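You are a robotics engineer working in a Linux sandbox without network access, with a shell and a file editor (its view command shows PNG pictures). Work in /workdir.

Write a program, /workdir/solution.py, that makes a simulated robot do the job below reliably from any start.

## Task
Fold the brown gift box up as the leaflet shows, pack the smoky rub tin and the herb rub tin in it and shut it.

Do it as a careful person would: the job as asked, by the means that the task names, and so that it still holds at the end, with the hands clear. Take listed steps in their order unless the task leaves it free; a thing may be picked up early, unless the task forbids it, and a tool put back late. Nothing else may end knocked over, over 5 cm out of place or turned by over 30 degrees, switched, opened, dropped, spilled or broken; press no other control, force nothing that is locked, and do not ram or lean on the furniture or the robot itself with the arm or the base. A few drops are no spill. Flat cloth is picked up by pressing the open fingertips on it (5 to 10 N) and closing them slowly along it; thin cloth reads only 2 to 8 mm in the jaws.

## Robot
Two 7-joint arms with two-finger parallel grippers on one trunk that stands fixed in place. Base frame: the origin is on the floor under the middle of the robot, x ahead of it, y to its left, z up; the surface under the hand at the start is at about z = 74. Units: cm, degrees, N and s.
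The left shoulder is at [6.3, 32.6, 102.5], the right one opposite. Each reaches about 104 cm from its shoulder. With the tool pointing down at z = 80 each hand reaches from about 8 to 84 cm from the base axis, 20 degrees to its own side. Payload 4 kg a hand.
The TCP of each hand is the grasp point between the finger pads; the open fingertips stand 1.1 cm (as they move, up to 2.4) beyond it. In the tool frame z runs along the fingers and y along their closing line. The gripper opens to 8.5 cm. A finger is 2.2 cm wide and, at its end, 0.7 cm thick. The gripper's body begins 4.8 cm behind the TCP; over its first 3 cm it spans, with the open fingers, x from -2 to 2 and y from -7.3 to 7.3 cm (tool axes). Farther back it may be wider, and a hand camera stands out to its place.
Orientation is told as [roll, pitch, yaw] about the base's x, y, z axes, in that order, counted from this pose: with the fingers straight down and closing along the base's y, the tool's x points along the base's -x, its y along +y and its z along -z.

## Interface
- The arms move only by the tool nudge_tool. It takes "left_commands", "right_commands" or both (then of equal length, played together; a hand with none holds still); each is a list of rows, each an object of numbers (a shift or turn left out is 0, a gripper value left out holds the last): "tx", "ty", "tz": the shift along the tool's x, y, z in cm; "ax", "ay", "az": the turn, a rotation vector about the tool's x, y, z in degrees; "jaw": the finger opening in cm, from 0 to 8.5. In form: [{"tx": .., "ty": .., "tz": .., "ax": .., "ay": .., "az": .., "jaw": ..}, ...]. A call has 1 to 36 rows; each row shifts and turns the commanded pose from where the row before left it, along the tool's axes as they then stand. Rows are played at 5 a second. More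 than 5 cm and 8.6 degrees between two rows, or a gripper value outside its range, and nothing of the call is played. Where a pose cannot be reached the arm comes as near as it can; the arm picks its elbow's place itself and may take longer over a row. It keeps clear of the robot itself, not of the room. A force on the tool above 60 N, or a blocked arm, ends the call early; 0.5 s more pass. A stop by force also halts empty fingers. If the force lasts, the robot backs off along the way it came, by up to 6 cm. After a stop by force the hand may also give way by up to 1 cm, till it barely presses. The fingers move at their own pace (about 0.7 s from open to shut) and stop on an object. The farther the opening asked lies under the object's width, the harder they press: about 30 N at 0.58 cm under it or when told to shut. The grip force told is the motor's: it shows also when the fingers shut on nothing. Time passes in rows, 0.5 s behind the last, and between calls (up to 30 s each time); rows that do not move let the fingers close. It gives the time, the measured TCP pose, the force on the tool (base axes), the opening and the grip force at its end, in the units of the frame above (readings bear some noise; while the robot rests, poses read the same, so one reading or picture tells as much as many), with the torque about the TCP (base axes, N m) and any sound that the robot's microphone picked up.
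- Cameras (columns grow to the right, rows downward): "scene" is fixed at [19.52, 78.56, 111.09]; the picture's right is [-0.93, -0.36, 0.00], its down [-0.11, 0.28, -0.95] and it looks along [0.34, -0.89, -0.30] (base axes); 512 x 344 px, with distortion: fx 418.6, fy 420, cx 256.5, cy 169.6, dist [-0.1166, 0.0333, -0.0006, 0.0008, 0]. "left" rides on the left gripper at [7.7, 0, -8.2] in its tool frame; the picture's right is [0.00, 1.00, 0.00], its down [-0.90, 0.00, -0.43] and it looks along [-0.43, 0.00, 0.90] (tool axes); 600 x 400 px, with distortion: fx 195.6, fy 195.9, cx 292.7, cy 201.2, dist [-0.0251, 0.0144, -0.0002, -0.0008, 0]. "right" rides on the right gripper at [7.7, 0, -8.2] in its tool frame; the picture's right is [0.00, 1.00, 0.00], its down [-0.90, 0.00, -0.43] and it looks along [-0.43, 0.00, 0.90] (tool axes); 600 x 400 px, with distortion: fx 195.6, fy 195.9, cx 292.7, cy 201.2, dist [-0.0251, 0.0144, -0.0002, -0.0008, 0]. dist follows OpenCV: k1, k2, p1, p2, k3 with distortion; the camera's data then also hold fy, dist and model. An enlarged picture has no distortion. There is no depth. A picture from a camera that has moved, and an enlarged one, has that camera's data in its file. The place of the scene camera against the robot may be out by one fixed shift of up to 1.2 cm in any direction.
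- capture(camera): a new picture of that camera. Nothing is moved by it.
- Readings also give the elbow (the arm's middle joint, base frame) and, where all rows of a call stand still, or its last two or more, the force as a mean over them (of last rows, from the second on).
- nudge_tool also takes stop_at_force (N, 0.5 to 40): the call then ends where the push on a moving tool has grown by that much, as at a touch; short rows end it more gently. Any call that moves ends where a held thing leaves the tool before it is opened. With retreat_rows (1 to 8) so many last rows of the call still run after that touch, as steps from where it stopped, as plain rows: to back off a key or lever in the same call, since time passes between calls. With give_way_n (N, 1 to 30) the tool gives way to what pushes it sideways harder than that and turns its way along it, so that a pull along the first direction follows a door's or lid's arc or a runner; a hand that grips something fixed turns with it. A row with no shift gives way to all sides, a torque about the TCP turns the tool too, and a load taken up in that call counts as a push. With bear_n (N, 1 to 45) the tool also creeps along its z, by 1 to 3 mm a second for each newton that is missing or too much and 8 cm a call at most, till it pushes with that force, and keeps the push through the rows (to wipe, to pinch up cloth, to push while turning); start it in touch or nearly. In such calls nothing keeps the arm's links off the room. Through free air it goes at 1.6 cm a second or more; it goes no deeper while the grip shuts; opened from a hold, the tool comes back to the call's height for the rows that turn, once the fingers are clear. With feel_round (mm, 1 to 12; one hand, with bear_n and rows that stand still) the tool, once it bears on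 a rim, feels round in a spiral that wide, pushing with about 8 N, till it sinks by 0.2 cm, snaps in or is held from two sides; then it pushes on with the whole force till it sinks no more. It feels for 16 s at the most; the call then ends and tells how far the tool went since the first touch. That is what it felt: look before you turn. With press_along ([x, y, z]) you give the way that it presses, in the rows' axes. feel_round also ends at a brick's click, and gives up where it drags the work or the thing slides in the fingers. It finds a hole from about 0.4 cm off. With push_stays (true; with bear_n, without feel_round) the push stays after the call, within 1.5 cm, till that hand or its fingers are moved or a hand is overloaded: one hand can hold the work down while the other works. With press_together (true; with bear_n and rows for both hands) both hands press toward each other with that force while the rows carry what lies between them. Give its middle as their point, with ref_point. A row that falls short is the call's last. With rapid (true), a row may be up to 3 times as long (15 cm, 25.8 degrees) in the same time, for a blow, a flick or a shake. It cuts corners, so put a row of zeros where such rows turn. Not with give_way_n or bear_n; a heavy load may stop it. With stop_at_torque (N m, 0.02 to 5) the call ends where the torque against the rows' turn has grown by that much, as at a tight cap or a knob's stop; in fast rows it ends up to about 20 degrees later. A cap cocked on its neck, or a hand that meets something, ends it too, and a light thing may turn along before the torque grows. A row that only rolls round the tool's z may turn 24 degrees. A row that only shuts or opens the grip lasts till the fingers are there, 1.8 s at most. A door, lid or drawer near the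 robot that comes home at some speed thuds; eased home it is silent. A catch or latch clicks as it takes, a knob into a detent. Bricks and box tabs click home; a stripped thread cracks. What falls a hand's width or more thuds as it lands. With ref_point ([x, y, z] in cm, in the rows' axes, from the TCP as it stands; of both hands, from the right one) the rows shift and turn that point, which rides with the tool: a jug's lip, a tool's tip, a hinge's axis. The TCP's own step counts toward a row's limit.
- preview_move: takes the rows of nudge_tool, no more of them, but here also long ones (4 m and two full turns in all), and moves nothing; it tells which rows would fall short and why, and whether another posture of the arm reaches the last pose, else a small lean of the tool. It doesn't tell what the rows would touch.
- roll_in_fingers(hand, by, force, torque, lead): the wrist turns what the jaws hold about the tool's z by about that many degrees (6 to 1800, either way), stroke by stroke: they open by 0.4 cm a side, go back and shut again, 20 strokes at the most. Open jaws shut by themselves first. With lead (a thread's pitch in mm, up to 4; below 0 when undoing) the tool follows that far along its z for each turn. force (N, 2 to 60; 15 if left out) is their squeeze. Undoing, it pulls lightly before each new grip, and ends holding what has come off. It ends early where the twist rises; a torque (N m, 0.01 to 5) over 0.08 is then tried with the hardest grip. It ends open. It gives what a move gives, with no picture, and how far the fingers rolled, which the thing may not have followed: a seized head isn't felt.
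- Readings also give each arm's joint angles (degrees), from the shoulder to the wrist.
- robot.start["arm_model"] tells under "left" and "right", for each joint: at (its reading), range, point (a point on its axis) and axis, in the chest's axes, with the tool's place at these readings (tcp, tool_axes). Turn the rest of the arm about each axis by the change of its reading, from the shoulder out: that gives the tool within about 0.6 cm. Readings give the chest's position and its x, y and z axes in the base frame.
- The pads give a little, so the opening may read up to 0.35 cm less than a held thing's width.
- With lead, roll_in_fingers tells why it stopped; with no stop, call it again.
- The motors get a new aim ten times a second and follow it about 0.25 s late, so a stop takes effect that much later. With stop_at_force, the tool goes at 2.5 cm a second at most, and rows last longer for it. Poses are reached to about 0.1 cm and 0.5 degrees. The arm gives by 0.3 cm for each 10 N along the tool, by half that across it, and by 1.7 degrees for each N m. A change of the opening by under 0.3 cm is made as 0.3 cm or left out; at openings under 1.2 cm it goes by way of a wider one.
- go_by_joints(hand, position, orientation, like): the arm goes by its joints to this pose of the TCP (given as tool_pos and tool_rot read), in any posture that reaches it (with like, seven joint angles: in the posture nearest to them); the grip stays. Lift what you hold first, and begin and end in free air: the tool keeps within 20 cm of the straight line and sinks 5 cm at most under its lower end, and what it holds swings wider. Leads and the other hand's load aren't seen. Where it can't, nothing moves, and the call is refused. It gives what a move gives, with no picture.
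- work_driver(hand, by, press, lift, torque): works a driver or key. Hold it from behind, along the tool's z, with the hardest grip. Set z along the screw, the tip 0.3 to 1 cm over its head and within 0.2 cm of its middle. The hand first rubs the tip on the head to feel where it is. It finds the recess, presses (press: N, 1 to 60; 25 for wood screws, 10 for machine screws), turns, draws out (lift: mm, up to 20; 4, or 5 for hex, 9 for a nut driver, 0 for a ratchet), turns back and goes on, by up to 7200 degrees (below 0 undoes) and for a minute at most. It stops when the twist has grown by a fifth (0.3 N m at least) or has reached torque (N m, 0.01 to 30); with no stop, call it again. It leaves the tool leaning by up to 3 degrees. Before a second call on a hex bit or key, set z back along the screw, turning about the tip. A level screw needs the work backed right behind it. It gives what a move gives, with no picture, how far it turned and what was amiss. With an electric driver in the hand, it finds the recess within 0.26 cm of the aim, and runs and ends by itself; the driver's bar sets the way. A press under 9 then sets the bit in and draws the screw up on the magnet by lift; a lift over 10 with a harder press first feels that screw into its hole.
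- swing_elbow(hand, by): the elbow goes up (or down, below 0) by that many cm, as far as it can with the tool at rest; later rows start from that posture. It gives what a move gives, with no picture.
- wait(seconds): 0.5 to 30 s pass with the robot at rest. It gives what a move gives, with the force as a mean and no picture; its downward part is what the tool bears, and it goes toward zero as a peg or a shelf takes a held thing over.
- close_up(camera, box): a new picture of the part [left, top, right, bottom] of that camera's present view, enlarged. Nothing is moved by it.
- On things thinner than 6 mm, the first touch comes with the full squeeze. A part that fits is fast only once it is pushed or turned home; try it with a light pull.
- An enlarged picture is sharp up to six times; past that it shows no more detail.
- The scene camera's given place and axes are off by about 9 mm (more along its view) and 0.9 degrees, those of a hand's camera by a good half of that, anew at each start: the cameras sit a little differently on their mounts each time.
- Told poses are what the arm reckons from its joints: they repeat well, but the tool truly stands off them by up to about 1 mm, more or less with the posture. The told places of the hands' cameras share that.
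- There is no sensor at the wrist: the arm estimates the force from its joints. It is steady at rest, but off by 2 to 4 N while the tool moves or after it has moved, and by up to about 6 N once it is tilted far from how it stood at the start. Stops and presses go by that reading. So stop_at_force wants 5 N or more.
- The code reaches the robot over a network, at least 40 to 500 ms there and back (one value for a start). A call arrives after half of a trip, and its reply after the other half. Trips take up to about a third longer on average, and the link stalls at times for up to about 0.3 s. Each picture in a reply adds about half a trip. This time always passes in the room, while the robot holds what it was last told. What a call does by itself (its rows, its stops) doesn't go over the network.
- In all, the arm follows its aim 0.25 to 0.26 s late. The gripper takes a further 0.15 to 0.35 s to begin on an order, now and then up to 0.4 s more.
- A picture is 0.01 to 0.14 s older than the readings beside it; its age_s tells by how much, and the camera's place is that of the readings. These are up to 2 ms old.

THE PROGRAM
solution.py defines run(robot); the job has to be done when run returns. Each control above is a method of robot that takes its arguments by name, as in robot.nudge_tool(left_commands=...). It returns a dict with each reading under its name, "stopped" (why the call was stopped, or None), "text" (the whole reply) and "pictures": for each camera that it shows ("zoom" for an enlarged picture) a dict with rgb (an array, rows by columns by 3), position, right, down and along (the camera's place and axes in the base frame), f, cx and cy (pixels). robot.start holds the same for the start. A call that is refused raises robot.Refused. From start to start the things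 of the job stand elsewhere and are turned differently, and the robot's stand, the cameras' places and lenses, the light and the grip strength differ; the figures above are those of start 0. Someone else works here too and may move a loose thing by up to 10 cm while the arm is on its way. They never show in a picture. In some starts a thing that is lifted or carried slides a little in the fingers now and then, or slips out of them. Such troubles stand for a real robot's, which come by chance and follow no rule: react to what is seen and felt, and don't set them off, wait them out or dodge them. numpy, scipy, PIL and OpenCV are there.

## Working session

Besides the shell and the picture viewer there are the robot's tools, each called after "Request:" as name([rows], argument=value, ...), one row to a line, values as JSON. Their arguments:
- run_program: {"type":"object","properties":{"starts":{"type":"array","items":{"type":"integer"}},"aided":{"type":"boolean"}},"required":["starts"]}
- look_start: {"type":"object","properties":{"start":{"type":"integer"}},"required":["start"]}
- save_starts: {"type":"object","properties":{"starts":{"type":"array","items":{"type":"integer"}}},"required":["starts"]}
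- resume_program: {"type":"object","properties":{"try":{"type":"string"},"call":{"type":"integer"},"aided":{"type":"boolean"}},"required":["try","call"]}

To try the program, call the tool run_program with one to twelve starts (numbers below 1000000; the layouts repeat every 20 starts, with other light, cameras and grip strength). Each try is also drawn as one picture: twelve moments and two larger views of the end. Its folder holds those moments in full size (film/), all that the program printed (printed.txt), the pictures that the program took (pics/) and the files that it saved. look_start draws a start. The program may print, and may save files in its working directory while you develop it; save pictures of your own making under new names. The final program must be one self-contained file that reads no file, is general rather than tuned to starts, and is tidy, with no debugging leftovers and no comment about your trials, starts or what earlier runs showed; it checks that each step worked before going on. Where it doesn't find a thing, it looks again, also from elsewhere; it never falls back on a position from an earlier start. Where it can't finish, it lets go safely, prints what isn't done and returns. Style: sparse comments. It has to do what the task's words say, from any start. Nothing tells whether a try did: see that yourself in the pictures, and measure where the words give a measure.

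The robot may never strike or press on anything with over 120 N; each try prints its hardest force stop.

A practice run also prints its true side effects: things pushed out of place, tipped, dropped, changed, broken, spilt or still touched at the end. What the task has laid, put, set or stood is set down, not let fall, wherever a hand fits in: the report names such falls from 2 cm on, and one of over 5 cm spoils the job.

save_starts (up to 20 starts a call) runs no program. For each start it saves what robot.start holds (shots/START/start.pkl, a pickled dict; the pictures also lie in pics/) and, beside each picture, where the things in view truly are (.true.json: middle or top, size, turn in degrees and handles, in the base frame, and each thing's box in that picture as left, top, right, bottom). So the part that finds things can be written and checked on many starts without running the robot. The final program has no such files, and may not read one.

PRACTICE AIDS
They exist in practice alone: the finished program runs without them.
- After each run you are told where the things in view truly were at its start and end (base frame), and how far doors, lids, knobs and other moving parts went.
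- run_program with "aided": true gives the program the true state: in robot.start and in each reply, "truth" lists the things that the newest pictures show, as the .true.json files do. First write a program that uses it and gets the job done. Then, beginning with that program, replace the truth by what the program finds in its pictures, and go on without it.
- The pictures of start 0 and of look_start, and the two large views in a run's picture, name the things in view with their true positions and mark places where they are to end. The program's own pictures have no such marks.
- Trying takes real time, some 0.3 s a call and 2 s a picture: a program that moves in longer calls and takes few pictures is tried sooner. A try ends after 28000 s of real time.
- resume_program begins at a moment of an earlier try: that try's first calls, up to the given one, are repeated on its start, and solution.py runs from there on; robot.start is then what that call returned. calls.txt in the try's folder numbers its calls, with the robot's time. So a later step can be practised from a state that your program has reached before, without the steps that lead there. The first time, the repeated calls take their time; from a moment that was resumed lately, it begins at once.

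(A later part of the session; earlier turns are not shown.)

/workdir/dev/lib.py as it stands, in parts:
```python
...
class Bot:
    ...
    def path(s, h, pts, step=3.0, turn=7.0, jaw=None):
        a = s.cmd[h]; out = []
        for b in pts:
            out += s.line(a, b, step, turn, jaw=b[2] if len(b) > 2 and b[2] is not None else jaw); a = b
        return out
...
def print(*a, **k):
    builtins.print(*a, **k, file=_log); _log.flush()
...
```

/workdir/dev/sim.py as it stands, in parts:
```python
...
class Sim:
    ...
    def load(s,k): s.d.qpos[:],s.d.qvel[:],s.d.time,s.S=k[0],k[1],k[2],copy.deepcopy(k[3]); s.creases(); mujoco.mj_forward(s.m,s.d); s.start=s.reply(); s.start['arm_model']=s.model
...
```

```bash
cd /workdir; cat dev/aid.py dev/x1.py dev/x5.py dev/mk.sh dev/at.sh dev/loc.py dev/sheet.py; cat tmp/t5.py tmp/t6.py
```

```text
# ---------------- dev helpers
import builtins, time as _time
_log = None
def log(*a):
    global _log
    if LOCAL: builtins.print(*a); return
    if _log is None: _log = open('log.txt', 'w')
    builtins.print(*a, file=_log); _log.flush()
LOCAL = globals().get('LOCAL', False)
TRUTH = {}
def _take(rep):
    for t in rep.get('truth', []): TRUTH[t['name'].replace('brown gift box ', '')] = t
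_note = Arms.note
def _note2(self, reply):
    _note(self, reply); _take(reply)
    if not LOCAL and 'click' in reply['text']: log('  TEXT', [l for l in reply['text'].split('\n') if 'click' in l])
    if reply['stopped']: log('  STOP', reply['stopped'][:90])
    if not LOCAL:
        for k in reply:
            if k not in self.robot.start and k != 'truth' and 'stop' not in k and 'joints allow' not in k and 'mean force' not in k: log('  KEY', k, reply[k])
Arms.note = _note2
def true_frame():
    b = TRUTH['brown gift box']; return Frame(b['centre'][0], b['centre'][1], b['yaw'])
_shown = {}
def _new(key, v, tol):
    if key in _shown and np.abs(np.subtract(v, _shown[key])).max() < tol: return False
    _shown[key] = v; return True
def angles(full=False):
    b = TRUTH['brown gift box']
    if full: _shown.clear()
    for n, t in TRUTH.items():
        if 'now' in t: _shown.setdefault(n, 0)
    out = [f"{''.join(w[0] for w in n.split()).upper()}={t['now']:.0f}" for n, t in TRUTH.items() if 'now' in t and _new(n, t['now'], 1.8)]
    if _new('box', [*b['centre'], b['yaw'] / 5, b['tilt'] / 5], 0.25): out.append(f"box({b['centre'][0]:.1f},{b['centre'][1]:.1f},{b['centre'][2] - 74.15:.1f}) {b['yaw']:.0f} t{b['tilt']}")
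    return ' '.join(out)
def say(arms, tag, *views, **kw):
    L = arms.reading
    if not LOCAL: _take(arms.robot.start) if not TRUTH else 0
    out = []
    for h in HANDS:
        e = np.linalg.norm(arms.measured(h, arms.aim[h].jaw).tip - arms.aim[h].tip); F = arms.force(h); q = np.array(L[h + '_joint angles']); lim = arms.linkage[h].limits
        s = [f"F{','.join(str(round(v)) for v in F)}"] * bool(_new(h + 'F', F, 5)) + [f'w{arms.width(h):.2f}'] * bool(_new(h + 'w', arms.width(h), .1)) + [f'e{e:.1f}'] * bool(e > .6)
        s += [f'q{j + 1}={q[j]:.0f}' for j in range(7) if min(q[j] - lim[j, 0], lim[j, 1] - q[j]) < 8] + [f'q{np.round(q).astype(int)}'] * JOINTS
        if s: out.append(h[0].upper() + ':' + ' '.join(s))
    log(f"{''.join(w[:4] for w in tag.rstrip('0123456789').split('_')) + tag[len(tag.rstrip('0123456789')):]} {L['t']:.0f}s", angles(), *out, arms.heard, *(['|', arms.robot.hits()] if LOCAL else []))
    arms.heard = ''
    if LOCAL:
        if views and SNAP: arms.robot.snap(tag, views, **kw)
    elif views and PICS: zoom(arms, kw.get('at', (0, 0, 4)), kw.get('half', 13))
JOINTS = False; SNAP = True; PICS = True
def zoom(arms, at, half, cam='scene'):
    c = arms.robot.start['pictures'].get(cam) if cam == 'scene' else None
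    if c is None:
        c = arms.robot.capture(camera=cam)['pictures'][cam]
        if cam == 'scene': arms.robot.start['pictures'][cam] = c
    d = true_frame().point(at) - c['position']; z = d @ c['along']
    u = c['cx'] + c['f'] * (d @ c['right']) / z; v = c['cy'] + c['f'] * (d @ c['down']) / z; k = c['f'] * half / z
    H, W = c['rgb'].shape[:2]
    _take(arms.robot.close_up(camera=cam, box=[max(0, u - k * 1.5), max(0, v - k), min(W, u + k * 1.5), min(H, v + k)]))

import sys as _sys
VIEW = {}
QUIET = ('travel', 'rise', 'rest')
_move = Arms.move
def _move2(self, paths, **k):
    f = _sys._getframe(1)
    if f.f_code.co_name == 'go': f = f.f_back
    name = f.f_code.co_name; n = _move2.count[name] = _move2.count.get(name, 0) + 1 if _move2.last == name else 1
    if name not in QUIET: _move2.last = name
    try: return _move(self, paths, **k)
    finally:
        if not LOCAL:
            with open('aims.txt', 'a') as out: out.write(repr((self.reading['t'], {h: [np.round(self.aim[h].tip, 4).tolist(), np.round(self.aim[h].R, 6).tolist(), float(self.aim[h].jaw)] for h in HANDS})) + '\n')
        if name not in QUIET:
            tag = f'{name}{n}'; v = VIEW.get(tag) or VIEW.get(name) or ((), {})
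            say(self, tag, *v[0], **v[1])
_move2.count = {}; _move2.last = None
Arms.move = _move2
def tin_at(n): return np.array(TRUTH[n + ' rub tin']['centre'])
def park(a, h, n, to):
    p = lambda xy, z, jaw, step: Pose(np.array([xy[0], xy[1], TABLE + z]), turn(Z, -SIDE[h] * 10) @ DOWN, jaw, step)
    c = tin_at(n); a.travel(h, p(c, 4, 8, FAST)); a.go(h, p(c, 0.7, 8, EASY)); a.go(h, *[p(c, 0.7, 4.5, EASY)] * 3)
    a.travel(h, p(to, 3, 4.5, FAST), 8); a.go(h, p(to, 0.7, 4.5, SLOW)); a.go(h, *[p(to, 0.7, 8, EASY)] * 2); a.rise(h, 8)
QUIET += ('park',)
def resumed(robot, **jaws):
    _take(robot.start); a = Arms(robot)
    for h in HANDS:
        j = jaws.get(h, 0.0 if a.width(h) < 0.6 else None); a.aim[h] = a.wanted[h] = a.measured(h, j)
        if 'AIMS' in globals() and abs(AIMS[0] - robot.start['t']) < .3: a.aim[h] = a.wanted[h] = Pose(np.array(AIMS[1][h][0]), np.array(AIMS[1][h][1]), AIMS[1][h][2])
    return a
LAST = 165
def chain(a):
    P1, P2 = Frame(44, 4, 192), Frame(48, -10, 270)
    for h in HANDS: a.rest(h)
    if tin_at('herb')[1] > -42: park(a, 'right', 'herb', (44, -52))
    F = true_frame()
    handle, bearing, side = plan_front_wall(a, F, (P1, P2)); log(handle, bearing, side)
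    lift_front_wall(a, F, handle, bearing, side)
    if not handle.clamps(a): raise Failed('no clamp')
    a.rest(OTHER[handle.hand]); first = P1 if handle.hand == 'left' else P2
    carry(a, handle, F, first); overfold(a, first, handle)
    if handle.hand == 'right':
        drop_handle(a, P2, handle); a.rest('right')
        handle = Handle('left', X, -2.5); take_handle(a, P2, handle); carry(a, handle, P2, P1)
    fold_back_wall(a, P1, handle)
    a.rest('right', 26)
    carry(a, handle, P1, P2)
    return handle, P2
def run(robot):
    global JOINTS, LAST
    _take(robot.start); a = Arms(robot); JOINTS = True
    LAST = {221: 155, 321: 165, 272: 172}.get(round(true_frame().yaw % 360), 165); log(LAST)
    VIEW.update({k: ((0,), dict(at=(0, 5, 8), half=20)) for k in ('lift_front_wall4', 'fold_back_wall2', 'fold_back_wall7', 'fold_back_wall10')})
    try: chain(a)
    except Failed as e: log('FAILED', e)
def run(robot):
    a = resumed(robot); F = Frame(48.1, -9.6, -89)
    VIEW.update({k: ((0,), dict(at=(0, 0, 6), half=15)) for k in ('lock_inner_wall5',)})
    try:
        a.go('right', *[rolling(F, angle, CREEP) for angle in (142, 150)])
        lock_inner_wall(a, 'right', F)
        drop_handle(a, F, side_holder('right'), 88)
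        a.rest('right', 26); a.rest('left', 26); log(angles(True))
        if TRUTH['right outer wall']['now'] < 80: return
        for h in HANDS: a.aim[h] = a.wanted[h] = a.measured(h, a.aim[h].jaw)
        fold_side(a, 'left', true_frame())
        a.rest('right', 26); a.rest('left', 26); log(angles(True))
    except Failed as e: log('FAILED', e)
#!/bin/bash
cd /workdir; cat src/*.py dev/aid.py "$@" > solution.py; python3 -m py_compile solution.py && rm -rf __pycache__
#!/bin/bash
# at.sh RUN SECONDS: prints the call to resume from and stores the aims
cd /workdir; python3 - "$@" <<'E'
import sys
A=[eval(l) for l in open(f'runs/{sys.argv[1]}/aims.txt')]; a=min(A,key=lambda a:abs(a[0]-float(sys.argv[2])))
open('tmp/aims.py','w').write('AIMS = '+repr(a)+'\n'); print([l for l in open(f'runs/{sys.argv[1]}/calls.txt') if f' {a[0]:.1f} s' in l])
E
import sys,time,os,glob,pickle; sys.path.insert(0,'/workdir/dev'); os.chdir('/workdir/tmp')
from sim import Sim
LOCAL=True
for _f in sorted(glob.glob('/workdir/src/*.py'))+['/workdir/dev/aid.py']: exec(compile(open(_f).read(),_f,'exec'))
def fresh(**k):
    r=Sim(**k); TRUTH.clear(); _take(r.start); return r,Arms(r)
def keep(r,a,name): pickle.dump((r.save(),{h:tuple(a.aim[h]) for h in HANDS},r.o),open(f'/workdir/tmp/{name}.pk','wb'))
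def again(name,**k):
    s,aim,o=pickle.load(open(f'/workdir/tmp/{name}.pk','rb')); o.update(k); r=Sim(**o); r.load(s); _take(r.start); a=Arms(r)
    a.aim={h:Pose(*aim[h]) for h in HANDS}; a.wanted=dict(a.aim); return r,a
import sys,glob,numpy as np,cv2
from PIL import Image
d=sys.argv[1] if len(sys.argv)>1 and sys.argv[1]!='-' else sorted(glob.glob('/workdir/runs/*'))[-1]
cols=int(sys.argv[2]) if len(sys.argv)>2 else 3
sel=sys.argv[3] if len(sys.argv)>3 else ':'
fs=[f for f in sorted(glob.glob(d+'/pics/*.png')) if '000_' not in f]
fs=eval('fs['+sel+']') if ':' in sel else [fs[int(i)] for i in sel.split(',')]
W=int(sys.argv[4]) if len(sys.argv)>4 else 510
H=W*2//3
ims=[]
for f in fs:
    im=cv2.resize(np.array(Image.open(f).convert('RGB')),(W,H),interpolation=cv2.INTER_AREA)
    cv2.putText(im,f.split('/')[-1][:-4],(4,16),0,0.55,(255,255,0),1); ims.append(im)
while len(ims)%cols: ims.append(ims[0]*0)
Image.fromarray(np.vstack([np.hstack(ims[i:i+cols]) for i in range(0,len(ims),cols)])).save('/workdir/tmp/a.png'); print(d,len(fs))
exec(open('/workdir/dev/loc.py').read()); exec(open('/workdir/dev/x1.py').read())
r,a=fresh(box=(44,5,272),tins=((50,32),(34,-50)))
handle,P2=chain(a); keep(r,a,'p2')
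exec(open('/workdir/dev/loc.py').read()); exec(open('/workdir/dev/x1.py').read())
r,a=again('p2'); P2=Frame(48,-10,270); r.set(BW=float(sys.argv[1]),L=-22,RBE=-39,LBE=-39)
VIEW.update({k: (((60,50),), dict(at=(5, 0, 5), half=16)) for k in ('fold_ear1','fold_ear3')})
VIEW.update({k: (((0,8),(90,8)), dict(at=(7, 0, 8), half=17)) for k in ('raise_side2','raise_side5','roll_inner_wall1','roll_inner_wall4')})
drop_handle(a,P2,Handle('left',X,-2.5))
fold_side(a,'right',P2); keep(r,a,'s1'); r.sheet(4)
a.rest('right', 26); a.rest('left', 26)
fold_side(a,'left',P2); a.rest('right', 26); a.rest('left', 26); keep(r,a,'s2')
```

```bash
cd /workdir; cat dev/sim.py; nproc; free -g
```

```text
"""Own rough MuJoCo model of the blank and two floating hands, with the robot's API."""
import math, pickle, copy, numpy as np, mujoco, cv2
from scipy.spatial.transform import Rotation as Rot
from PIL import Image
from ik import ARM
R0=np.diag([-1.,1,-1]); H=('left','right')
def f(*a): return ' '.join(f'{x:.6g}' for b in a for x in np.ravel(b))
def panels():
    P={'floor':(None,None,None,[])}
    def rect(x0,x1,y0,y1): return [(x0,y0),(x1,y0),(x1,y1),(x0,y1)]
    P['floor'][3].append(rect(-7.33,7.33,-5.15,5.15))
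    P['front wall']=('floor',(0,-5.15),(-1,0,0),[rect(-8,-1,-10.65,-5.15),rect(1,8,-10.65,-5.15),rect(-1,1,-9.7,-5.15)])
    P['back wall']=('floor',(0,5.15),(1,0,0),[rect(-8,8,5.15,10.65)])
    P['lid']=('back wall',(0,10.65),(1,0,0),[rect(-7.2,7.2,10.65,20.6)])
    t=[(6.65,20.6),(6.65,23.2),(6.3,24.4),(5.6,25.1),(4.5,25.4)]
    P['tuck flap']=('lid',(0,20.6),(1,0,0),[t+[(-x,y) for x,y in t]])
    ear=[(8,5.45),(12.25,5.45),(12.65,5.85),(12.65,8.9),(10.15,10.3),(8,10.45)]
    wing=[(7.2,10.95),(7.9,11.05),(8.65,11.4),(9.4,12),(10.2,12.85),(11,13.95),(11.7,15.15),(11.7,18.45),(7.2,20)]
    for s,n in((1,'right'),(-1,'left')):
        m=lambda p,k=1:[(s*x,k*y) for x,y in p]; ax=(0,-s,0)
        P['floor'][3].extend([m(rect(7.33,8.32,1.1,5.15)),m(rect(7.33,8.32,-5.15,-1.1)),m(rect(7.9,8.32,-1.1,1.1))])
        P[n+' outer wall']=('floor',(s*8.32,0),ax,[m(rect(8.32,13.83,-5.3,5.3))])
        P[n+' wall top']=(n+' outer wall',(s*13.83,0),ax,[m(rect(13.83,14.52,-4.93,4.93))])
        P[n+' inner wall']=(n+' wall top',(s*14.52,0),ax,[m([(14.52,-4.9),(19.75,-4.65),(19.75,4.65),(14.52,4.9)]),m(rect(19.75,20.03,-1,1))])
        P[n+' front ear']=('front wall',(s*8,-8),ax,[m(ear,-1)])
        P[n+' back ear']=('back wall',(s*8,8),ax,[m(ear)])
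        P[n+' lid wing']=('lid',(s*7.2,15),ax,[m(wing)])
    return P
CREASE={'front wall':16,'back wall':16,'lid':14.4,'tuck flap':13.3,'outer wall':10.3,'wall top':9.86,'inner wall':9.8,'front ear':5,'back ear':5,'lid wing':9}
def build(o):
    P=panels(); meshes=[]
    def body(n):
        par,piv,ax,polys=P[n]; s=f'<body name="{n}">'
        s+='<freejoint name="box"/>' if par is None else f'<joint name="{n}" pos="{f(piv[0]/100,piv[1]/100,0)}" axis="{f(ax)}" range="-1.6 3.0" armature="2e-5" damping="0.002" stiffness="0.1"/>'
        for i,p in enumerate(polys):
            k=f'{n}{i}'; meshes.append(f'<mesh name="{k}" vertex="{f([[x/100,y/100,z] for x,y in p for z in(-.0015,.0015)])}"/>')
            s+=f'<geom name="{k}" type="mesh" mesh="{k}" density="170" friction="{o["card"]}" rgba=".72 .58 .38 1" contype="1" conaffinity="7"/>'
        return s+''.join(body(c) for c in P if P[c][0]==n)+'</body>'
    box=body('floor')
    def prism(name,pts,hx,extra=''):
        meshes.append(f'<mesh name="{name}" vertex="{f([[x,y/100,z/100] for y,z in pts for x in(-hx/100,hx/100)])}"/>')
        return f'<geom name="{name}" type="mesh" mesh="{name}" class="hand" {extra}/>'
    def link(name,a,b,r,hx): return prism(name,[(c[0]+r*math.cos(t),c[1]+r*math.sin(t)) for c in(a,b) for t in np.arange(8)*math.pi/4+.39],hx)
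    hands='';eq='';act=''
    for h,ct in zip(H,(2,4)):
        s=f'<body name="{h}" gravcomp="1" childclass="{h}"><freejoint name="{h}"/><inertial pos="0 0 0" mass="2" diaginertia=".01 .01 .01"/>'
        z0=-13.84
        g=lambda n,t,pos,size,x='':f'<geom name="{h}_{n}" type="{t}" pos="{f(np.array(pos)/100)}" size="{f(np.array(size)/100)}" {x}/>'
        s+=g('base','cylinder',(0,0,z0+2.8),(3.75,3.2))+g('palm','box',(0,0,z0+6.6),(1.9,3.0,.8))+g('wrist','cylinder',(0,0,-24),(4.4,10),'rgba=".8 .8 .8 1"')
        s+=g('cam','box',(7.9,0,-9.5),(1.6,1.6,1.5))+g('mount','box',(5,0,-11),(2.5,1,.6))+g('box2','box',(-5.2,0,-10),(1.4,1.8,2))+g('vis','box',(6,0,-16),(1.6,4.5,1.5),'rgba=".8 .8 .8 1"')
        soft=f'solimp="0.95 0.99 0.001" solref="{o["flex"]} 1"'; lim=soft.replace('solimp','solimplimit').replace('solref','solreflimit')
        I=lambda m,p:f'<inertial mass="{m}" pos="{f(np.array(p)/100)}" diaginertia="3e-6 3e-6 1e-6"/>'
        for k,q in(('a','1 0 0 0'),('b','0 0 0 1')):
            n=h+k; J=lambda j,x:f'<joint name="{n}{j}" axis="1 0 0" {x}/>'
            s+=f'<body quat="{q}" gravcomp="1"><body pos="{f(0,.0306,(z0+5.49)/100)}" gravcomp="1">'+J('d',f'range="0 .83" armature=".005" damping=".1" {lim}')+I(.009,(0,1.8,.1))+link(n+'_driver',(0,0),(3.15,-.37),.6,.5)
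            s+=f'<body name="{n}c" pos="0 .0315 -.0037" gravcomp="1">'+J('c',f'range="-1.57 0" armature=".001" stiffness="{o["curl"]/2}" springref="2" damping=".01" {lim}')+I(.014,(0,.3,2.3))+link(n+'_coupler',(0,0),(.61,4.72),.6,1.3)+'</body></body>'
            s+=f'<body pos="{f(0,.0132,(z0+6.09)/100)}" gravcomp="1">'+J('s','range="-.2967 .83" armature=".001" stiffness=".05" springref="2.62" damping=".00125"')+I(.022,(0,1.8,2.1))+link(n+'_spring',(0,0),(3.7,4.4),.6,1.9)
            s+=f'<body name="{n}f" pos="0 .037 .044" gravcomp="1">'+J('f',f'range="-.8727 .8727" armature=".001" {lim}')+I(.016,(0,.6,1))+prism(n+'_follower',[(-.5,-.3),(1.6,-1.2),(2.3,-.75),(2.2,-.2),(.55,3.4),(.3,3.75),(0,3.75)],.7)
            s+=f'<geom name="{n}_pad" type="box" pos="0 -.0035 .0351" size=".011 .004 .009375" friction="{o["pad"]}" priority="2" rgba=".35 .35 .35 1"/><geom name="{n}_pad2" type="box" pos="0 -.0035 .01635" size=".011 .004 .009375" friction="{o["pad"]-.1}" priority="2" rgba=".35 .35 .35 1"/><site name="{n}" pos="0 -.0075 .0257"/></body></body></body>'
            eq+=f'<connect body1="{n}f" body2="{n}c" anchor="0 .018 -.0065" {soft}/>'
        eq+=f'<joint joint1="{h}ad" joint2="{h}bd" {soft}/>'; hands+=s.replace(' class="hand"','')+'</body>'
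    tins=''.join(f'<body name="{n}" pos="{f(np.array(p)/100,.752)}"><freejoint name="{n}"/><geom name="{n}" type="cylinder" size=".0255 .012" mass=".04" friction=".4" rgba="{c} 1" contype="1" conaffinity="7"/></body>' for n,p,c in zip(('smoky rub tin','herb rub tin'),o['tins'],('.9 .4 .2','.4 .8 .3')))
    return f'''<mujoco><compiler angle="radian" boundmass="1e-4" boundinertia="1e-8"/><option timestep="0.001" integrator="implicitfast" cone="elliptic" impratio="10"><flag multiccd="enable"/></option>
<default><geom solref="0.004 1" solimp=".95 .99 .001"/>{"".join(f'<default class="{h}"><geom contype="{c}" conaffinity="{7-c}" rgba="{r}" friction=".5" density="1000"/></default>' for h,c,r in zip(H,(2,4),(".25 .3 .5 1",".5 .25 .25 1")))}</default>
<asset>{"".join(meshes)}</asset><worldbody><geom name="table" type="plane" pos="0 0 .74" size="2 2 .1" friction="{o["table"]}" rgba=".85 .8 .7 1" contype="1" conaffinity="7"/>{box}{tins}{hands}</worldbody><equality>{eq}</equality></mujoco>''',P
def jaw_of(q): return 2*(1.32+3.7*math.cos(q)-4.4*math.sin(q)-.75)
QS=np.linspace(-.05,.95,200); JS=np.array([jaw_of(q) for q in QS])
class Refused(Exception): pass
class Sim:
    Refused=Refused
    def __init__(s,box=(42,0,-90),**kw):
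        s.o=o=dict(flex=.02,curl=.5,card=.5,pad=.7,table=.6,tins=((60,40),(60,-40)),tau=.0072,grip=30,elastic=26); o.update(kw)
        xml,s.P=build(o); s.m=m=mujoco.MjModel.from_xml_string(xml); s.d=d=mujoco.MjData(m)
        q=Rot.from_euler('z',box[2],degrees=True).as_quat()
        d.joint('box').qpos=[box[0]/100,box[1]/100,.7415,q[3],*q[:3]]
        s.names=[n for n in s.P if n!='floor']; s.qa=np.array([m.joint(n).qposadr[0] for n in s.names]); s.ja=np.array([m.joint(n).id for n in s.names])
        s.ty=np.array([CREASE[n.replace('left ','').replace('right ','')]*o['tau'] for n in s.names]); s.el=math.radians(o['elastic'])
        m.jnt_stiffness[s.ja]=s.ty/s.el
        s.S=dict(rest=np.zeros(len(s.names)),latch={},cmd={},aim={},jaw={},jawaim={},jawpos={},F={},hits={},span={n:[0,0] for n in s.names})
        for h,y in zip(H,(28,-28)):
            s.S['q'+h]=ARM[h].solve(ARM[h].at,np.array([42.,y,105.]),R0,40)[0]; s.put(h,np.array([42.,y,105.]),R0); s.S['jaw'][h]=s.S['jawaim'][h]=s.S['jawpos'][h]=8.5; s.S['F'][h]=np.zeros(3)
        st=pickle.load(open('/workdir/shots/17/start.pkl','rb')); s.model=st['arm_model']
        s.snaps=[]; s.gn=[m.geom(i).name for i in range(m.ngeom)]
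        mujoco.mj_forward(m,d); s.start=s.reply(); s.start['arm_model']=s.model
    def set(s,**k):
        for n,v in k.items():
            i=[abbr(x) if ' ' in x else 'L' for x in s.names].index(n); s.S['rest'][i]=s.d.qpos[s.qa[i]]=math.radians(v); s.S['most'][i]=0
        s.run(.5)
    def save(s): return (s.d.qpos.copy(),s.d.qvel.copy(),s.d.time,copy.deepcopy(s.S))
    def load(s,k): s.d.qpos[:],s.d.qvel[:],s.d.time,s.S=k[0],k[1],k[2],copy.deepcopy(k[3]); s.creases(); mujoco.mj_forward(s.m,s.d); s.start=s.reply(); s.start['arm_model']=s.model
    def put(s,h,p,R):
        q=Rot.from_matrix(R).as_quat(); s.d.joint(h).qpos=[*(p/100),q[3],*q[:3]]; s.S['cmd'][h]=s.S['aim'][h]=(p.copy(),R.copy())
    def pose(s,n): b=s.d.body(n); return b.xpos*100,b.xmat.reshape(3,3).copy()
    def creases(s):
        th=s.d.qpos[s.qa]; r=s.S['rest']; deg=np.degrees(th)
        g=lambda d:np.radians(np.interp(d,[13,134,150,163,172],[0,67,81,91,99],left=0))
        up=np.where(deg>13,g(deg),np.minimum(0,th-math.radians(45))); dn=np.where(deg<-13,-g(-deg),np.maximum(0,th+math.radians(30)))
        r[:]=np.minimum(np.maximum(r,up),dn)
        M=s.S.setdefault('most',np.zeros(len(r))); M[:]=np.maximum(M,np.maximum(np.abs(th),np.abs(r)*1.75+.23)); el=np.maximum(.23,M-g(np.degrees(M)))
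        s.m.jnt_stiffness[s.ja]=s.ty/el; s.m.qpos_spring[s.qa]=r
    def run(s,T,targets=None):
        m,d,S=s.m,s.d,s.S; n=max(1,round(T/.005)); fr={h:S['cmd'][h] for h in H}; j0=dict(S['jaw'])
        tg={h:(targets or {}).get(h,(*fr[h],j0[h])) for h in H}
        rv={h:Rot.from_matrix(fr[h][1].T@tg[h][1]).as_rotvec() for h in H}
        e=np.zeros(3); qq=np.zeros(4); qa=np.zeros(4)
        for i in range(n):
            u=(i+1)/n
            for h in H:
                c=S['aim'][h]; p=fr[h][0]+(tg[h][0]-fr[h][0])*u; R=fr[h][1]@cv2.Rodrigues(rv[h]*u)[0]; k=.005/.12
                p=c[0]+(p-c[0])*k; R=c[1]@cv2.Rodrigues(cv2.Rodrigues(c[1].T@R)[0]*k)[0]; S['aim'][h]=(p,R)
                J=d.joint(h); Rm=d.body(h).xmat.reshape(3,3); err=p/100-J.qpos[:3]
                F=Rm@(np.array([3000,3000,2300])*(Rm.T@err)); S['F'][h]=-F
                tq=34*cv2.Rodrigues(R@Rm.T)[0].ravel()
                d.body(h).xfrc_applied=[*(F-150*J.qvel[:3]),*(tq-1.0*(Rm@J.qvel[3:]))]
                Q=S.setdefault('jq'+h,[]); Q.append(tg[h][2]); want=Q.pop(0) if len(Q)>50 else Q[0]
                S['jawaim'][h]+=(want-S['jawaim'][h])*.005/.08; S['jawpos'][h]+=np.clip(S['jawaim'][h]-S['jawpos'][h],-.06,.06)
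                A,B=d.joint(h+'ad'),d.joint(h+'bd'); q=(A.qpos[0]+B.qpos[0])/2; w=jaw_of(q); arm=(3.7*math.sin(q)+4.4*math.cos(q))/100
                S['jawpos'][h]=max(S['jawpos'][h],w-1.0); want=S['jawpos'][h]-(.6 if S['jawpos'][h]<.05 else 0)
                g=np.clip((w-want)*90,-s.o['grip'],s.o['grip']); S['F'][h+'g']=g
                if w<-.2: g=min(g,(w+.3)*200)
                A.qfrc_applied=B.qfrc_applied=g*arm
            s.creases()
            for side,sg in(('left',-1),('right',1)):
                b=d.body(side+' inner wall'); fl=d.body('floor'); Rf=fl.xmat.reshape(3,3)
                pw=b.xpos+b.xmat.reshape(3,3)@[sg*.2003,0,0]; t=Rf.T@(pw-fl.xpos)*100
                if side not in S['latch'] and abs(abs(t[0])-7.62)<.2 and t[2]<.06: S['latch'][side]=1; S['sound']='click'
                if side in S['latch']:
                    if t[2]>.3: del S['latch'][side]; S['sound']='unlatched'; b.xfrc_applied=0; fl.xfrc_applied=0
                    F=Rf@np.array([0,0,-min(8,max(0,t[2]+.02)*80)]); S['latch'][side]=(F,pw)
                    if t[2]>.3: del S['latch'][side]
            d.body('floor').xfrc_applied=0
            for side,(F,pw) in S['latch'].items():
                b=d.body(side+' inner wall'); b.xfrc_applied=[*F,*np.cross(pw-b.xipos,F)]; fl.xfrc_applied-=np.r_[F,np.cross(pw-fl.xipos,F)]
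            mujoco.mj_step(m,d,5)
            if i%10==9: s.note()
        for h in H: S['cmd'][h]=tg[h][:2]; S['jaw'][h]=tg[h][2]
    def note(s):
        fo=np.zeros(6); d=s.d
        for n,a in zip(s.names,np.degrees(d.qpos[s.qa])): sp=s.S['span'][n]; sp[0]=min(sp[0],a); sp[1]=max(sp[1],a)
        for i,(a,b) in enumerate(d.contact.geom):
            a,b=s.gn[a],s.gn[b]
            if '_' in b and '_' not in a: a,b=b,a
            if '_' in a:
                mujoco.mj_contactForce(s.m,d,i,fo)
                k=a[0].upper()+a.split('_')[1]+':'+(b if '_' in b else abbr(b)); s.S['hits'][k]=max(s.S['hits'].get(k,0),fo[0])
    def hits(s):
        t=' '.join(f'{k}={v:.0f}' for k,v in s.S['hits'].items() if v>.15 and not (k[1:4]=='pad' and k.endswith(':FW') and v<30)); s.S['hits']={}; return t
    def reply(s,stopped=None):
        r={'t':round(s.d.time,1),'stopped':stopped,'text':'','pictures':{},'chest position':[0,0,102.47],'chest axes':np.eye(3).tolist()}
        for h in H:
            p,R=s.pose(h); r[h+'_tool_pos']=np.round(p,2).tolist(); r[h+'_tool_rot']=np.round(Rot.from_matrix(R@R0).as_euler('xyz',degrees=True),1).tolist()
            r[h+'_ft_force']=np.round(s.S['F'][h],1).tolist(); r[h+'_grip_width']=round(float(np.linalg.norm(s.d.site(h+'a').xpos-s.d.site(h+'b').xpos))*100,2); r[h+'_grasp_force']=round(abs(s.S['F'].get(h+'g',0)),1); r[h+'_moment']=[0,0,0]
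            r[h+'_joint angles']=np.round(s.S['q'+h],1).tolist()
        if 'sound' in s.S: r['sound']=s.S.pop('sound')
        T=[]
        for n,k in(('brown gift box','floor'),('smoky rub tin',)*2,('herb rub tin',)*2):
            p,R=s.pose(k); T.append(dict(name=n,centre=np.round(p,2).tolist(),yaw=round(math.degrees(math.atan2(R[1,0],R[0,0])),1),tilt=round(math.degrees(math.acos(min(1,R[2,2]))))))
        r['truth']=T+[dict(name='brown gift box '+n,now=math.degrees(s.d.qpos[a])) for n,a in zip(s.names,s.qa)]
        return r
    def nudge_tool(s,left_commands=None,right_commands=None,stop_at_force=None,**kw):
        C={h:c for h,c in zip(H,(left_commands,right_commands)) if c}; n=len(next(iter(C.values()))); assert 1<=n<=36
        F0={h:s.S['F'][h].copy() for h in C}; stop=None
        for i in range(n):
            tg={}; T=.2
            for h,c in C.items():
                r=c[i]; p,R=s.S['cmd'][h]; t=np.array([r.get(k,0) for k in('tx','ty','tz')]); a=np.array([r.get(k,0) for k in('ax','ay','az')])
                if np.linalg.norm(t)>5 or (np.linalg.norm(a)>8.6 and (abs(a[0])+abs(a[1])>1e-3 or abs(a[2])>24)) or not 0<=r.get('jaw',0)<=8.5: raise Refused(str(r))
                tg[h]=(p+R@t,R@Rot.from_rotvec(a,degrees=True).as_matrix(),r.get('jaw',s.S['jaw'][h]))
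                if stop_at_force: T=max(T,np.linalg.norm(t)/2.5)
                if not t.any() and not a.any(): T=max(T,min(1.8,abs(tg[h][2]-s.S['jaw'][h])/12+.45*(tg[h][2]!=s.S['jaw'][h])))
            for h in C: s.track(h,*tg[h][:2])
            k=max(1,round(T/.1)) if stop_at_force else 1; fr=dict(s.S['cmd'])
            for j in range(1,k+1):
                s.run(T/k,{h:(fr[h][0]+(g[0]-fr[h][0])*j/k,g[1],g[2]) for h,g in tg.items()})
                if any(np.linalg.norm(s.S['F'][h])>60 or stop_at_force and np.linalg.norm(s.S['F'][h]-F0[h])>stop_at_force+2 for h in C): stop=f'force in row {i+1}'; break
            if stop:
                for h in H: s.S['cmd'][h]=s.pose(h)
                break
        s.run(.5); return s.reply(stop)
    def track(s,h,p,R):
        q,e,P=ARM[h].solve(s.S['q'+h],p,R); s.S['q'+h]=q; W=s.S['hits']; k=h[0].upper()
        if e>.3: W[k+'-UNREACH']=max(W.get(k+'-UNREACH',0),e)
        for j in range(7):
            if q[j]<ARM[h].rng[j,0]+3 or q[j]>ARM[h].rng[j,1]-3: W[f'{k}-LIMIT{j+1}']=abs(q[j])
        for j in (4,5,6):
            c=np.hypot(P[j][0],P[j][1])
            if c<24: W[k+'-TRUNK']=min(W.get(k+'-TRUNK',99),c)
    def wait(s,seconds): s.run(seconds); return s.reply()
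    def capture(s,camera): return s.reply()
    def go_by_joints(s,hand,position,orientation,like=None):
        s.put(hand,np.array(position,float),Rot.from_euler('xyz',orientation,degrees=True).as_matrix()@R0)
        s.S['q'+hand]=ARM[hand].solve(s.S['q'+hand] if like is None else like,*s.S['cmd'][hand],60)[0]
        s.run(1); return s.reply()
    def render(s,az,el,at=(0,0,4),half=17,W=390,Hh=300):
        p,R=s.pose('floor'); R=Rot.from_euler('z',math.atan2(R[1,0],R[0,0])).as_matrix(); c=(p+R@np.array(at,float))/100
        a,e=math.radians(az),math.radians(el); fw=-R@np.array([math.sin(a)*math.cos(e),-math.cos(a)*math.cos(e),math.sin(e)]); rt=R@np.array([math.cos(a),math.sin(a),0]); dn=np.cross(fw,rt)
        m,d=s.m,s.d; zb=np.full((Hh,W),1e9); im=np.full((Hh,W,3),235,np.uint8); ids=np.full((Hh,W),-1); k=W/2/(half/100); B=np.array([rt,dn,fw])
        if not hasattr(s,'hulls'):
            from scipy.spatial import ConvexHull
            s.hulls={}
            for g in range(1,m.ngeom):
                t,z=m.geom_type[g],m.geom_size[g]
                if t==7: i=m.geom_dataid[g]; V=m.mesh_vert[m.mesh_vertadr[i]:][:m.mesh_vertnum[i]].astype(float)
                elif t==6: V=np.array([[x,y,w] for x in(-1,1) for y in(-1,1) for w in(-1,1)])*z
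                else: V=np.array([[z[0]*math.cos(u),z[0]*math.sin(u),w*z[1]] for u in np.arange(14)*math.pi/7 for w in(-1,1)])
                hl=ConvexHull(V); s.hulls[g]=(V,hl.simplices,hl.equations[:,:3])
        y0=int(Hh/2+k*((np.array([c[0],c[1],.74])-c)@dn))
        if el<3: im[y0:]=205
        for g,(V,F,N) in s.hulls.items():
            Rg=d.geom_xmat[g].reshape(3,3); Q=(V@Rg.T+d.geom_xpos[g]-c)@B.T*k+[W/2,Hh/2,0]; Nn=N@Rg.T@B.T
            for tri,n in zip(F,Nn):
                if n[2]>-1e-3: continue
                q=Q[tri]; x0,y0=np.maximum(np.floor(q.min(0)[:2]).astype(int),0); x1,y1=np.minimum(np.ceil(q.max(0)[:2]).astype(int)+1,(W,Hh))
                if x1<=x0 or y1<=y0: continue
                mk=np.zeros((y1-y0,x1-x0),np.uint8); cv2.fillConvexPoly(mk,np.round((q[:,:2]-[x0,y0])*16).astype(np.int32),1,8,4)
                z=np.clip(q[0,2]-(n[0]*(np.arange(x0,x1)-q[0,0])[None]+n[1]*(np.arange(y0,y1)-q[0,1])[:,None])/n[2],q[:,2].min(),q[:,2].max())
                w=(mk>0)&(z<zb[y0:y1,x0:x1]); zb[y0:y1,x0:x1][w]=z[w]; ids[y0:y1,x0:x1][w]=m.geom_bodyid[g]
                im[y0:y1,x0:x1][w]=np.clip(m.geom_rgba[g,:3]*255*(.62+.55*(n@[-.35,-.5,-.79])),0,255)
        ed=(ids!=np.roll(ids,1,0))|(ids!=np.roll(ids,1,1)); im[ed]=im[ed]//3
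        return im
    def snap(s,tag,views=((25,25),),**kw):
        for v in views:
            im=s.render(*v,**kw); cv2.putText(im,str(tag),(4,14),0,.5,(200,0,0),1); s.snaps.append(im)
    def sheet(s,cols=4):
        I=list(s.snaps)
        if not I: return
        while len(I)%cols: I.append(I[0]*0+255)
        Image.fromarray(np.vstack([np.hstack(I[i:i+cols]) for i in range(0,len(I),cols)])).save('/workdir/tmp/a.png')
def abbr(n): return ''.join(w[0] for w in n.split()).upper() if ' ' in n else n.rstrip('0123456789')
2
               total        used        free      shared  buff/cache   available
Mem:               3           0           3           0           0           3
Swap:              0           0           0
```

```bash
cd /workdir; ls runs | tail -8; ls runs/033_start17 runs/033_start17/pics; cat runs/033_start17/printed.txt | tail -30; python3 - <<'E'
import json
T=json.load(open('shots/17/pics/000_scene.true.json')) if __import__('os').path.exists('shots/17/pics/000_scene.true.json') else None
import glob; print(glob.glob('shots/17/*')+glob.glob('shots/17/pics/*'))
for t in (T['things'] if isinstance(T,dict) and 'things' in T else T): print(t)
E
```

```text
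028_start1
028_start17
028_start4
029_start17
030_start17
031_start17
032_start17
033_start17
runs/033_start17:
aims.txt
calls.txt
film
film.png
log.txt
pics
printed.txt
solution.py

runs/033_start17/pics:
120_scene.json
120_scene.png
121_zoom.json
121_zoom.png
158_zoom.json
158_zoom.png
['shots/17/start.pkl', 'shots/17/pics', 'shots/17/pics/000_scene.png', 'shots/17/pics/000_left.json', 'shots/17/pics/000_left.png', 'shots/17/pics/000_scene.json', 'shots/17/pics/000_scene.true.json', 'shots/17/pics/000_right.true.json', 'shots/17/pics/000_right.png', 'shots/17/pics/000_left.true.json', 'shots/17/pics/000_right.json']
{'name': 'brown gift box', 'centre': [43.9, 5.0, 74.1], 'size': [16.6, 10.3, 0.3], 'yaw': -88.0, 'tilt': 0, 'foot_top_z': [74.0, 74.3], 'box': [249, 190, 326, 243]}
{'name': 'smoky rub tin', 'centre': [46.5, 32.0, 75.2], 'size': [5.1, 5.1, 2.4], 'yaw': -59.0, 'tilt': 0, 'foot_top_z': [74.0, 76.4], 'box': [185, 264, 216, 295]}
{'name': 'brown gift box inside', 'top': [44.3, 5.0, 74.3], 'size': [12.2, 7.6], 'yaw': -88.0}
{'name': 'herb rub tin', 'centre': [39.4, -22.8, 75.2], 'size': [5.1, 5.1, 2.4], 'yaw': -53.0, 'tilt': 0, 'foot_top_z': [74.0, 76.4], 'box': [343, 157, 363, 174]}
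{'name': 'brown gift box right inner wall', 'centre': [44.4, -12.2, 74.1], 'handles': [[44.5, -14.1, 74.1]], 'moves': 'turns', 'axis': [-1.0, -0.03, 0.0], 'pivot': [44.3, -9.5, 74.1], 'now': -0.0, 'shut_open': [90.0, 0.0], 'box': [296, 172, 339, 190]}
{'name': 'brown gift box right wall top', 'centre': [44.3, -9.2, 74.1], 'moves': 'turns', 'axis': [-1.0, -0.03, 0.0], 'pivot': [44.3, -8.8, 74.1], 'now': -0.0, 'shut_open': [90.0, 0.0], 'box': [295, 180, 333, 191]}
{'name': 'brown gift box right back ear', 'centre': [51.9, -5.0, 74.1], 'handles': [[51.6, -6.7, 74.1]], 'moves': 'turns', 'axis': [-1.0, -0.03, 0.0], 'pivot': [52.1, -2.8, 74.1], 'now': 0.0, 'shut_open': [90.0, 0.0], 'box': [263, 179, 290, 191]}
{'name': 'brown gift box right outer wall', 'centre': [44.2, -6.1, 74.1], 'moves': 'turns', 'axis': [-1.0, -0.03, 0.0], 'pivot': [44.1, -3.3, 74.1], 'now': -0.0, 'shut_open': [90.0, 0.0], 'box': [284, 181, 334, 203]}
{'name': 'brown gift box right lid wing', 'centre': [59.8, -3.7, 74.1], 'handles': [[61.0, -5.5, 74.1]], 'moves': 'turns', 'axis': [-1.0, -0.03, 0.0], 'pivot': [59.6, -1.7, 74.1], 'now': 0.0, 'shut_open': [90.0, 0.0], 'box': [229, 171, 262, 187]}
{'name': 'brown gift box right front ear', 'centre': [36.4, -5.5, 74.1], 'handles': [[36.9, -7.2, 74.1]], 'moves': 'turns', 'axis': [-1.0, -0.03, 0.0], 'pivot': [36.1, -3.2, 74.1], 'now': -0.0, 'shut_open': [90.0, 0.0], 'box': [326, 195, 350, 209]}
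{'name': 'brown gift box back wall', 'centre': [51.8, 5.2, 74.1], 'moves': 'turns', 'axis': [0.03, -1.0, 0.0], 'pivot': [49.0, 5.1, 74.1], 'now': -0.0, 'shut_open': [90.0, 0.0], 'box': [226, 185, 283, 226]}
{'name': 'brown gift box left inner wall', 'centre': [43.3, 22.2, 74.1], 'handles': [[43.3, 24.1, 74.1]], 'moves': 'turns', 'axis': [1.0, 0.03, 0.0], 'pivot': [43.4, 19.5, 74.1], 'now': -0.0, 'shut_open': [90.0, 0.0], 'box': [219, 243, 278, 277]}
{'name': 'brown gift box left wall top', 'centre': [43.4, 19.2, 74.1], 'moves': 'turns', 'axis': [1.0, 0.03, 0.0], 'pivot': [43.4, 18.8, 74.1], 'now': -0.0, 'shut_open': [90.0, 0.0], 'box': [233, 242, 280, 260]}
{'name': 'brown gift box lid', 'centre': [59.5, 5.5, 74.1], 'moves': 'turns', 'axis': [0.03, -1.0, 0.0], 'pivot': [54.5, 5.3, 74.1], 'now': -0.0, 'shut_open': [90.0, 0.0], 'box': [190, 177, 261, 217]}
{'name': 'brown gift box left outer wall', 'centre': [43.5, 16.1, 74.1], 'moves': 'turns', 'axis': [1.0, 0.03, 0.0], 'pivot': [43.6, 13.3, 74.1], 'now': -0.0, 'shut_open': [90.0, 0.0], 'box': [233, 226, 295, 259]}
{'name': 'brown gift box left back ear', 'centre': [51.3, 15.5, 74.1], 'handles': [[50.9, 17.2, 74.1]], 'moves': 'turns', 'axis': [1.0, 0.03, 0.0], 'pivot': [51.6, 13.2, 74.1], 'now': 0.0, 'shut_open': [90.0, 0.0], 'box': [221, 218, 247, 237]}
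```

```bash
cd /workdir; ls tmp/*.png pics | head -40; ls runs/00[2-6]*/pics | head -40
```

```text
tmp/a.png
tmp/all_left.png
tmp/all_right.png
tmp/all_scene.png

pics:
runs/002_start0/pics:
000_left.json
000_left.png
000_right.json
000_right.png
000_scene.json
000_scene.png
001_zoom.json
001_zoom.png
002_zoom.json
002_zoom.png
003_zoom.json
003_zoom.png
004_zoom.json
004_zoom.png
005_zoom.json
005_zoom.png
006_zoom.json
006_zoom.png
007_zoom.json
007_zoom.png

runs/003_start17/pics:
000_left.json
000_left.png
000_right.json
000_right.png
000_scene.json
000_scene.png
002_zoom.json
002_zoom.png
005_zoom.json
005_zoom.png
006_zoom.json
006_zoom.png
008_zoom.json
008_zoom.png
009_zoom.json
009_zoom.png
025_left.json
```

View /workdir/runs/033_start17/pics/158_zoom.png

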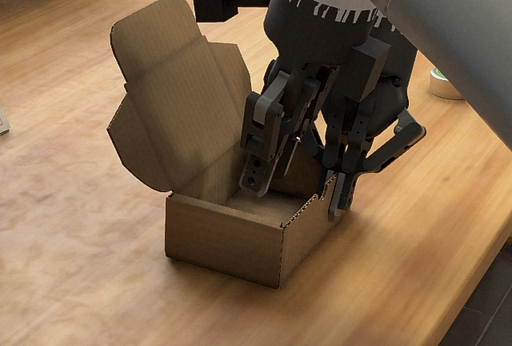

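```bash
cd /workdir; python3 - <<'E'
import json,glob
seen={}
for f in glob.glob('shots/*/pics/*.true.json'):
    T=json.load(open(f)); T=T['things'] if isinstance(T,dict) and 'things' in T else T
    for t in T:
        if 'shut_open' in t: seen.setdefault(t['name'],(t['shut_open'],'handles' in t))
        else: seen.setdefault(t['name'],t.get('size'))
for k,v in sorted(seen.items()): print(k,v)
E
python3 dev/sheet.py runs/002_start0 3 : 500
```

```text
brown gift box [16.6, 10.3, 0.3]
brown gift box back wall ([90.0, 0.0], False)
brown gift box front wall ([90.0, 0.0], False)
brown gift box inside [12.2, 7.6]
brown gift box left back ear ([90.0, 0.0], True)
brown gift box left front ear ([90.0, 0.0], True)
brown gift box left inner wall ([90.0, 0.0], True)
brown gift box left lid wing ([90.0, 0.0], True)
brown gift box left outer wall ([90.0, 0.0], False)
brown gift box left wall top ([90.0, 0.0], False)
brown gift box lid ([90.0, 0.0], False)
brown gift box right back ear ([90.0, 0.0], True)
brown gift box right front ear ([90.0, 0.0], True)
brown gift box right inner wall ([90.0, 0.0], True)
brown gift box right lid wing ([90.0, 0.0], True)
brown gift box right outer wall ([90.0, 0.0], False)
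brown gift box right wall top ([90.0, 0.0], False)
brown gift box tuck flap ([90.0, 0.0], True)
gift box leaflet [42.0, 19.3, 26.5]
herb rub tin [5.1, 5.1, 2.4]
smoky rub tin [5.1, 5.1, 2.4]
runs/002_start0 7
```

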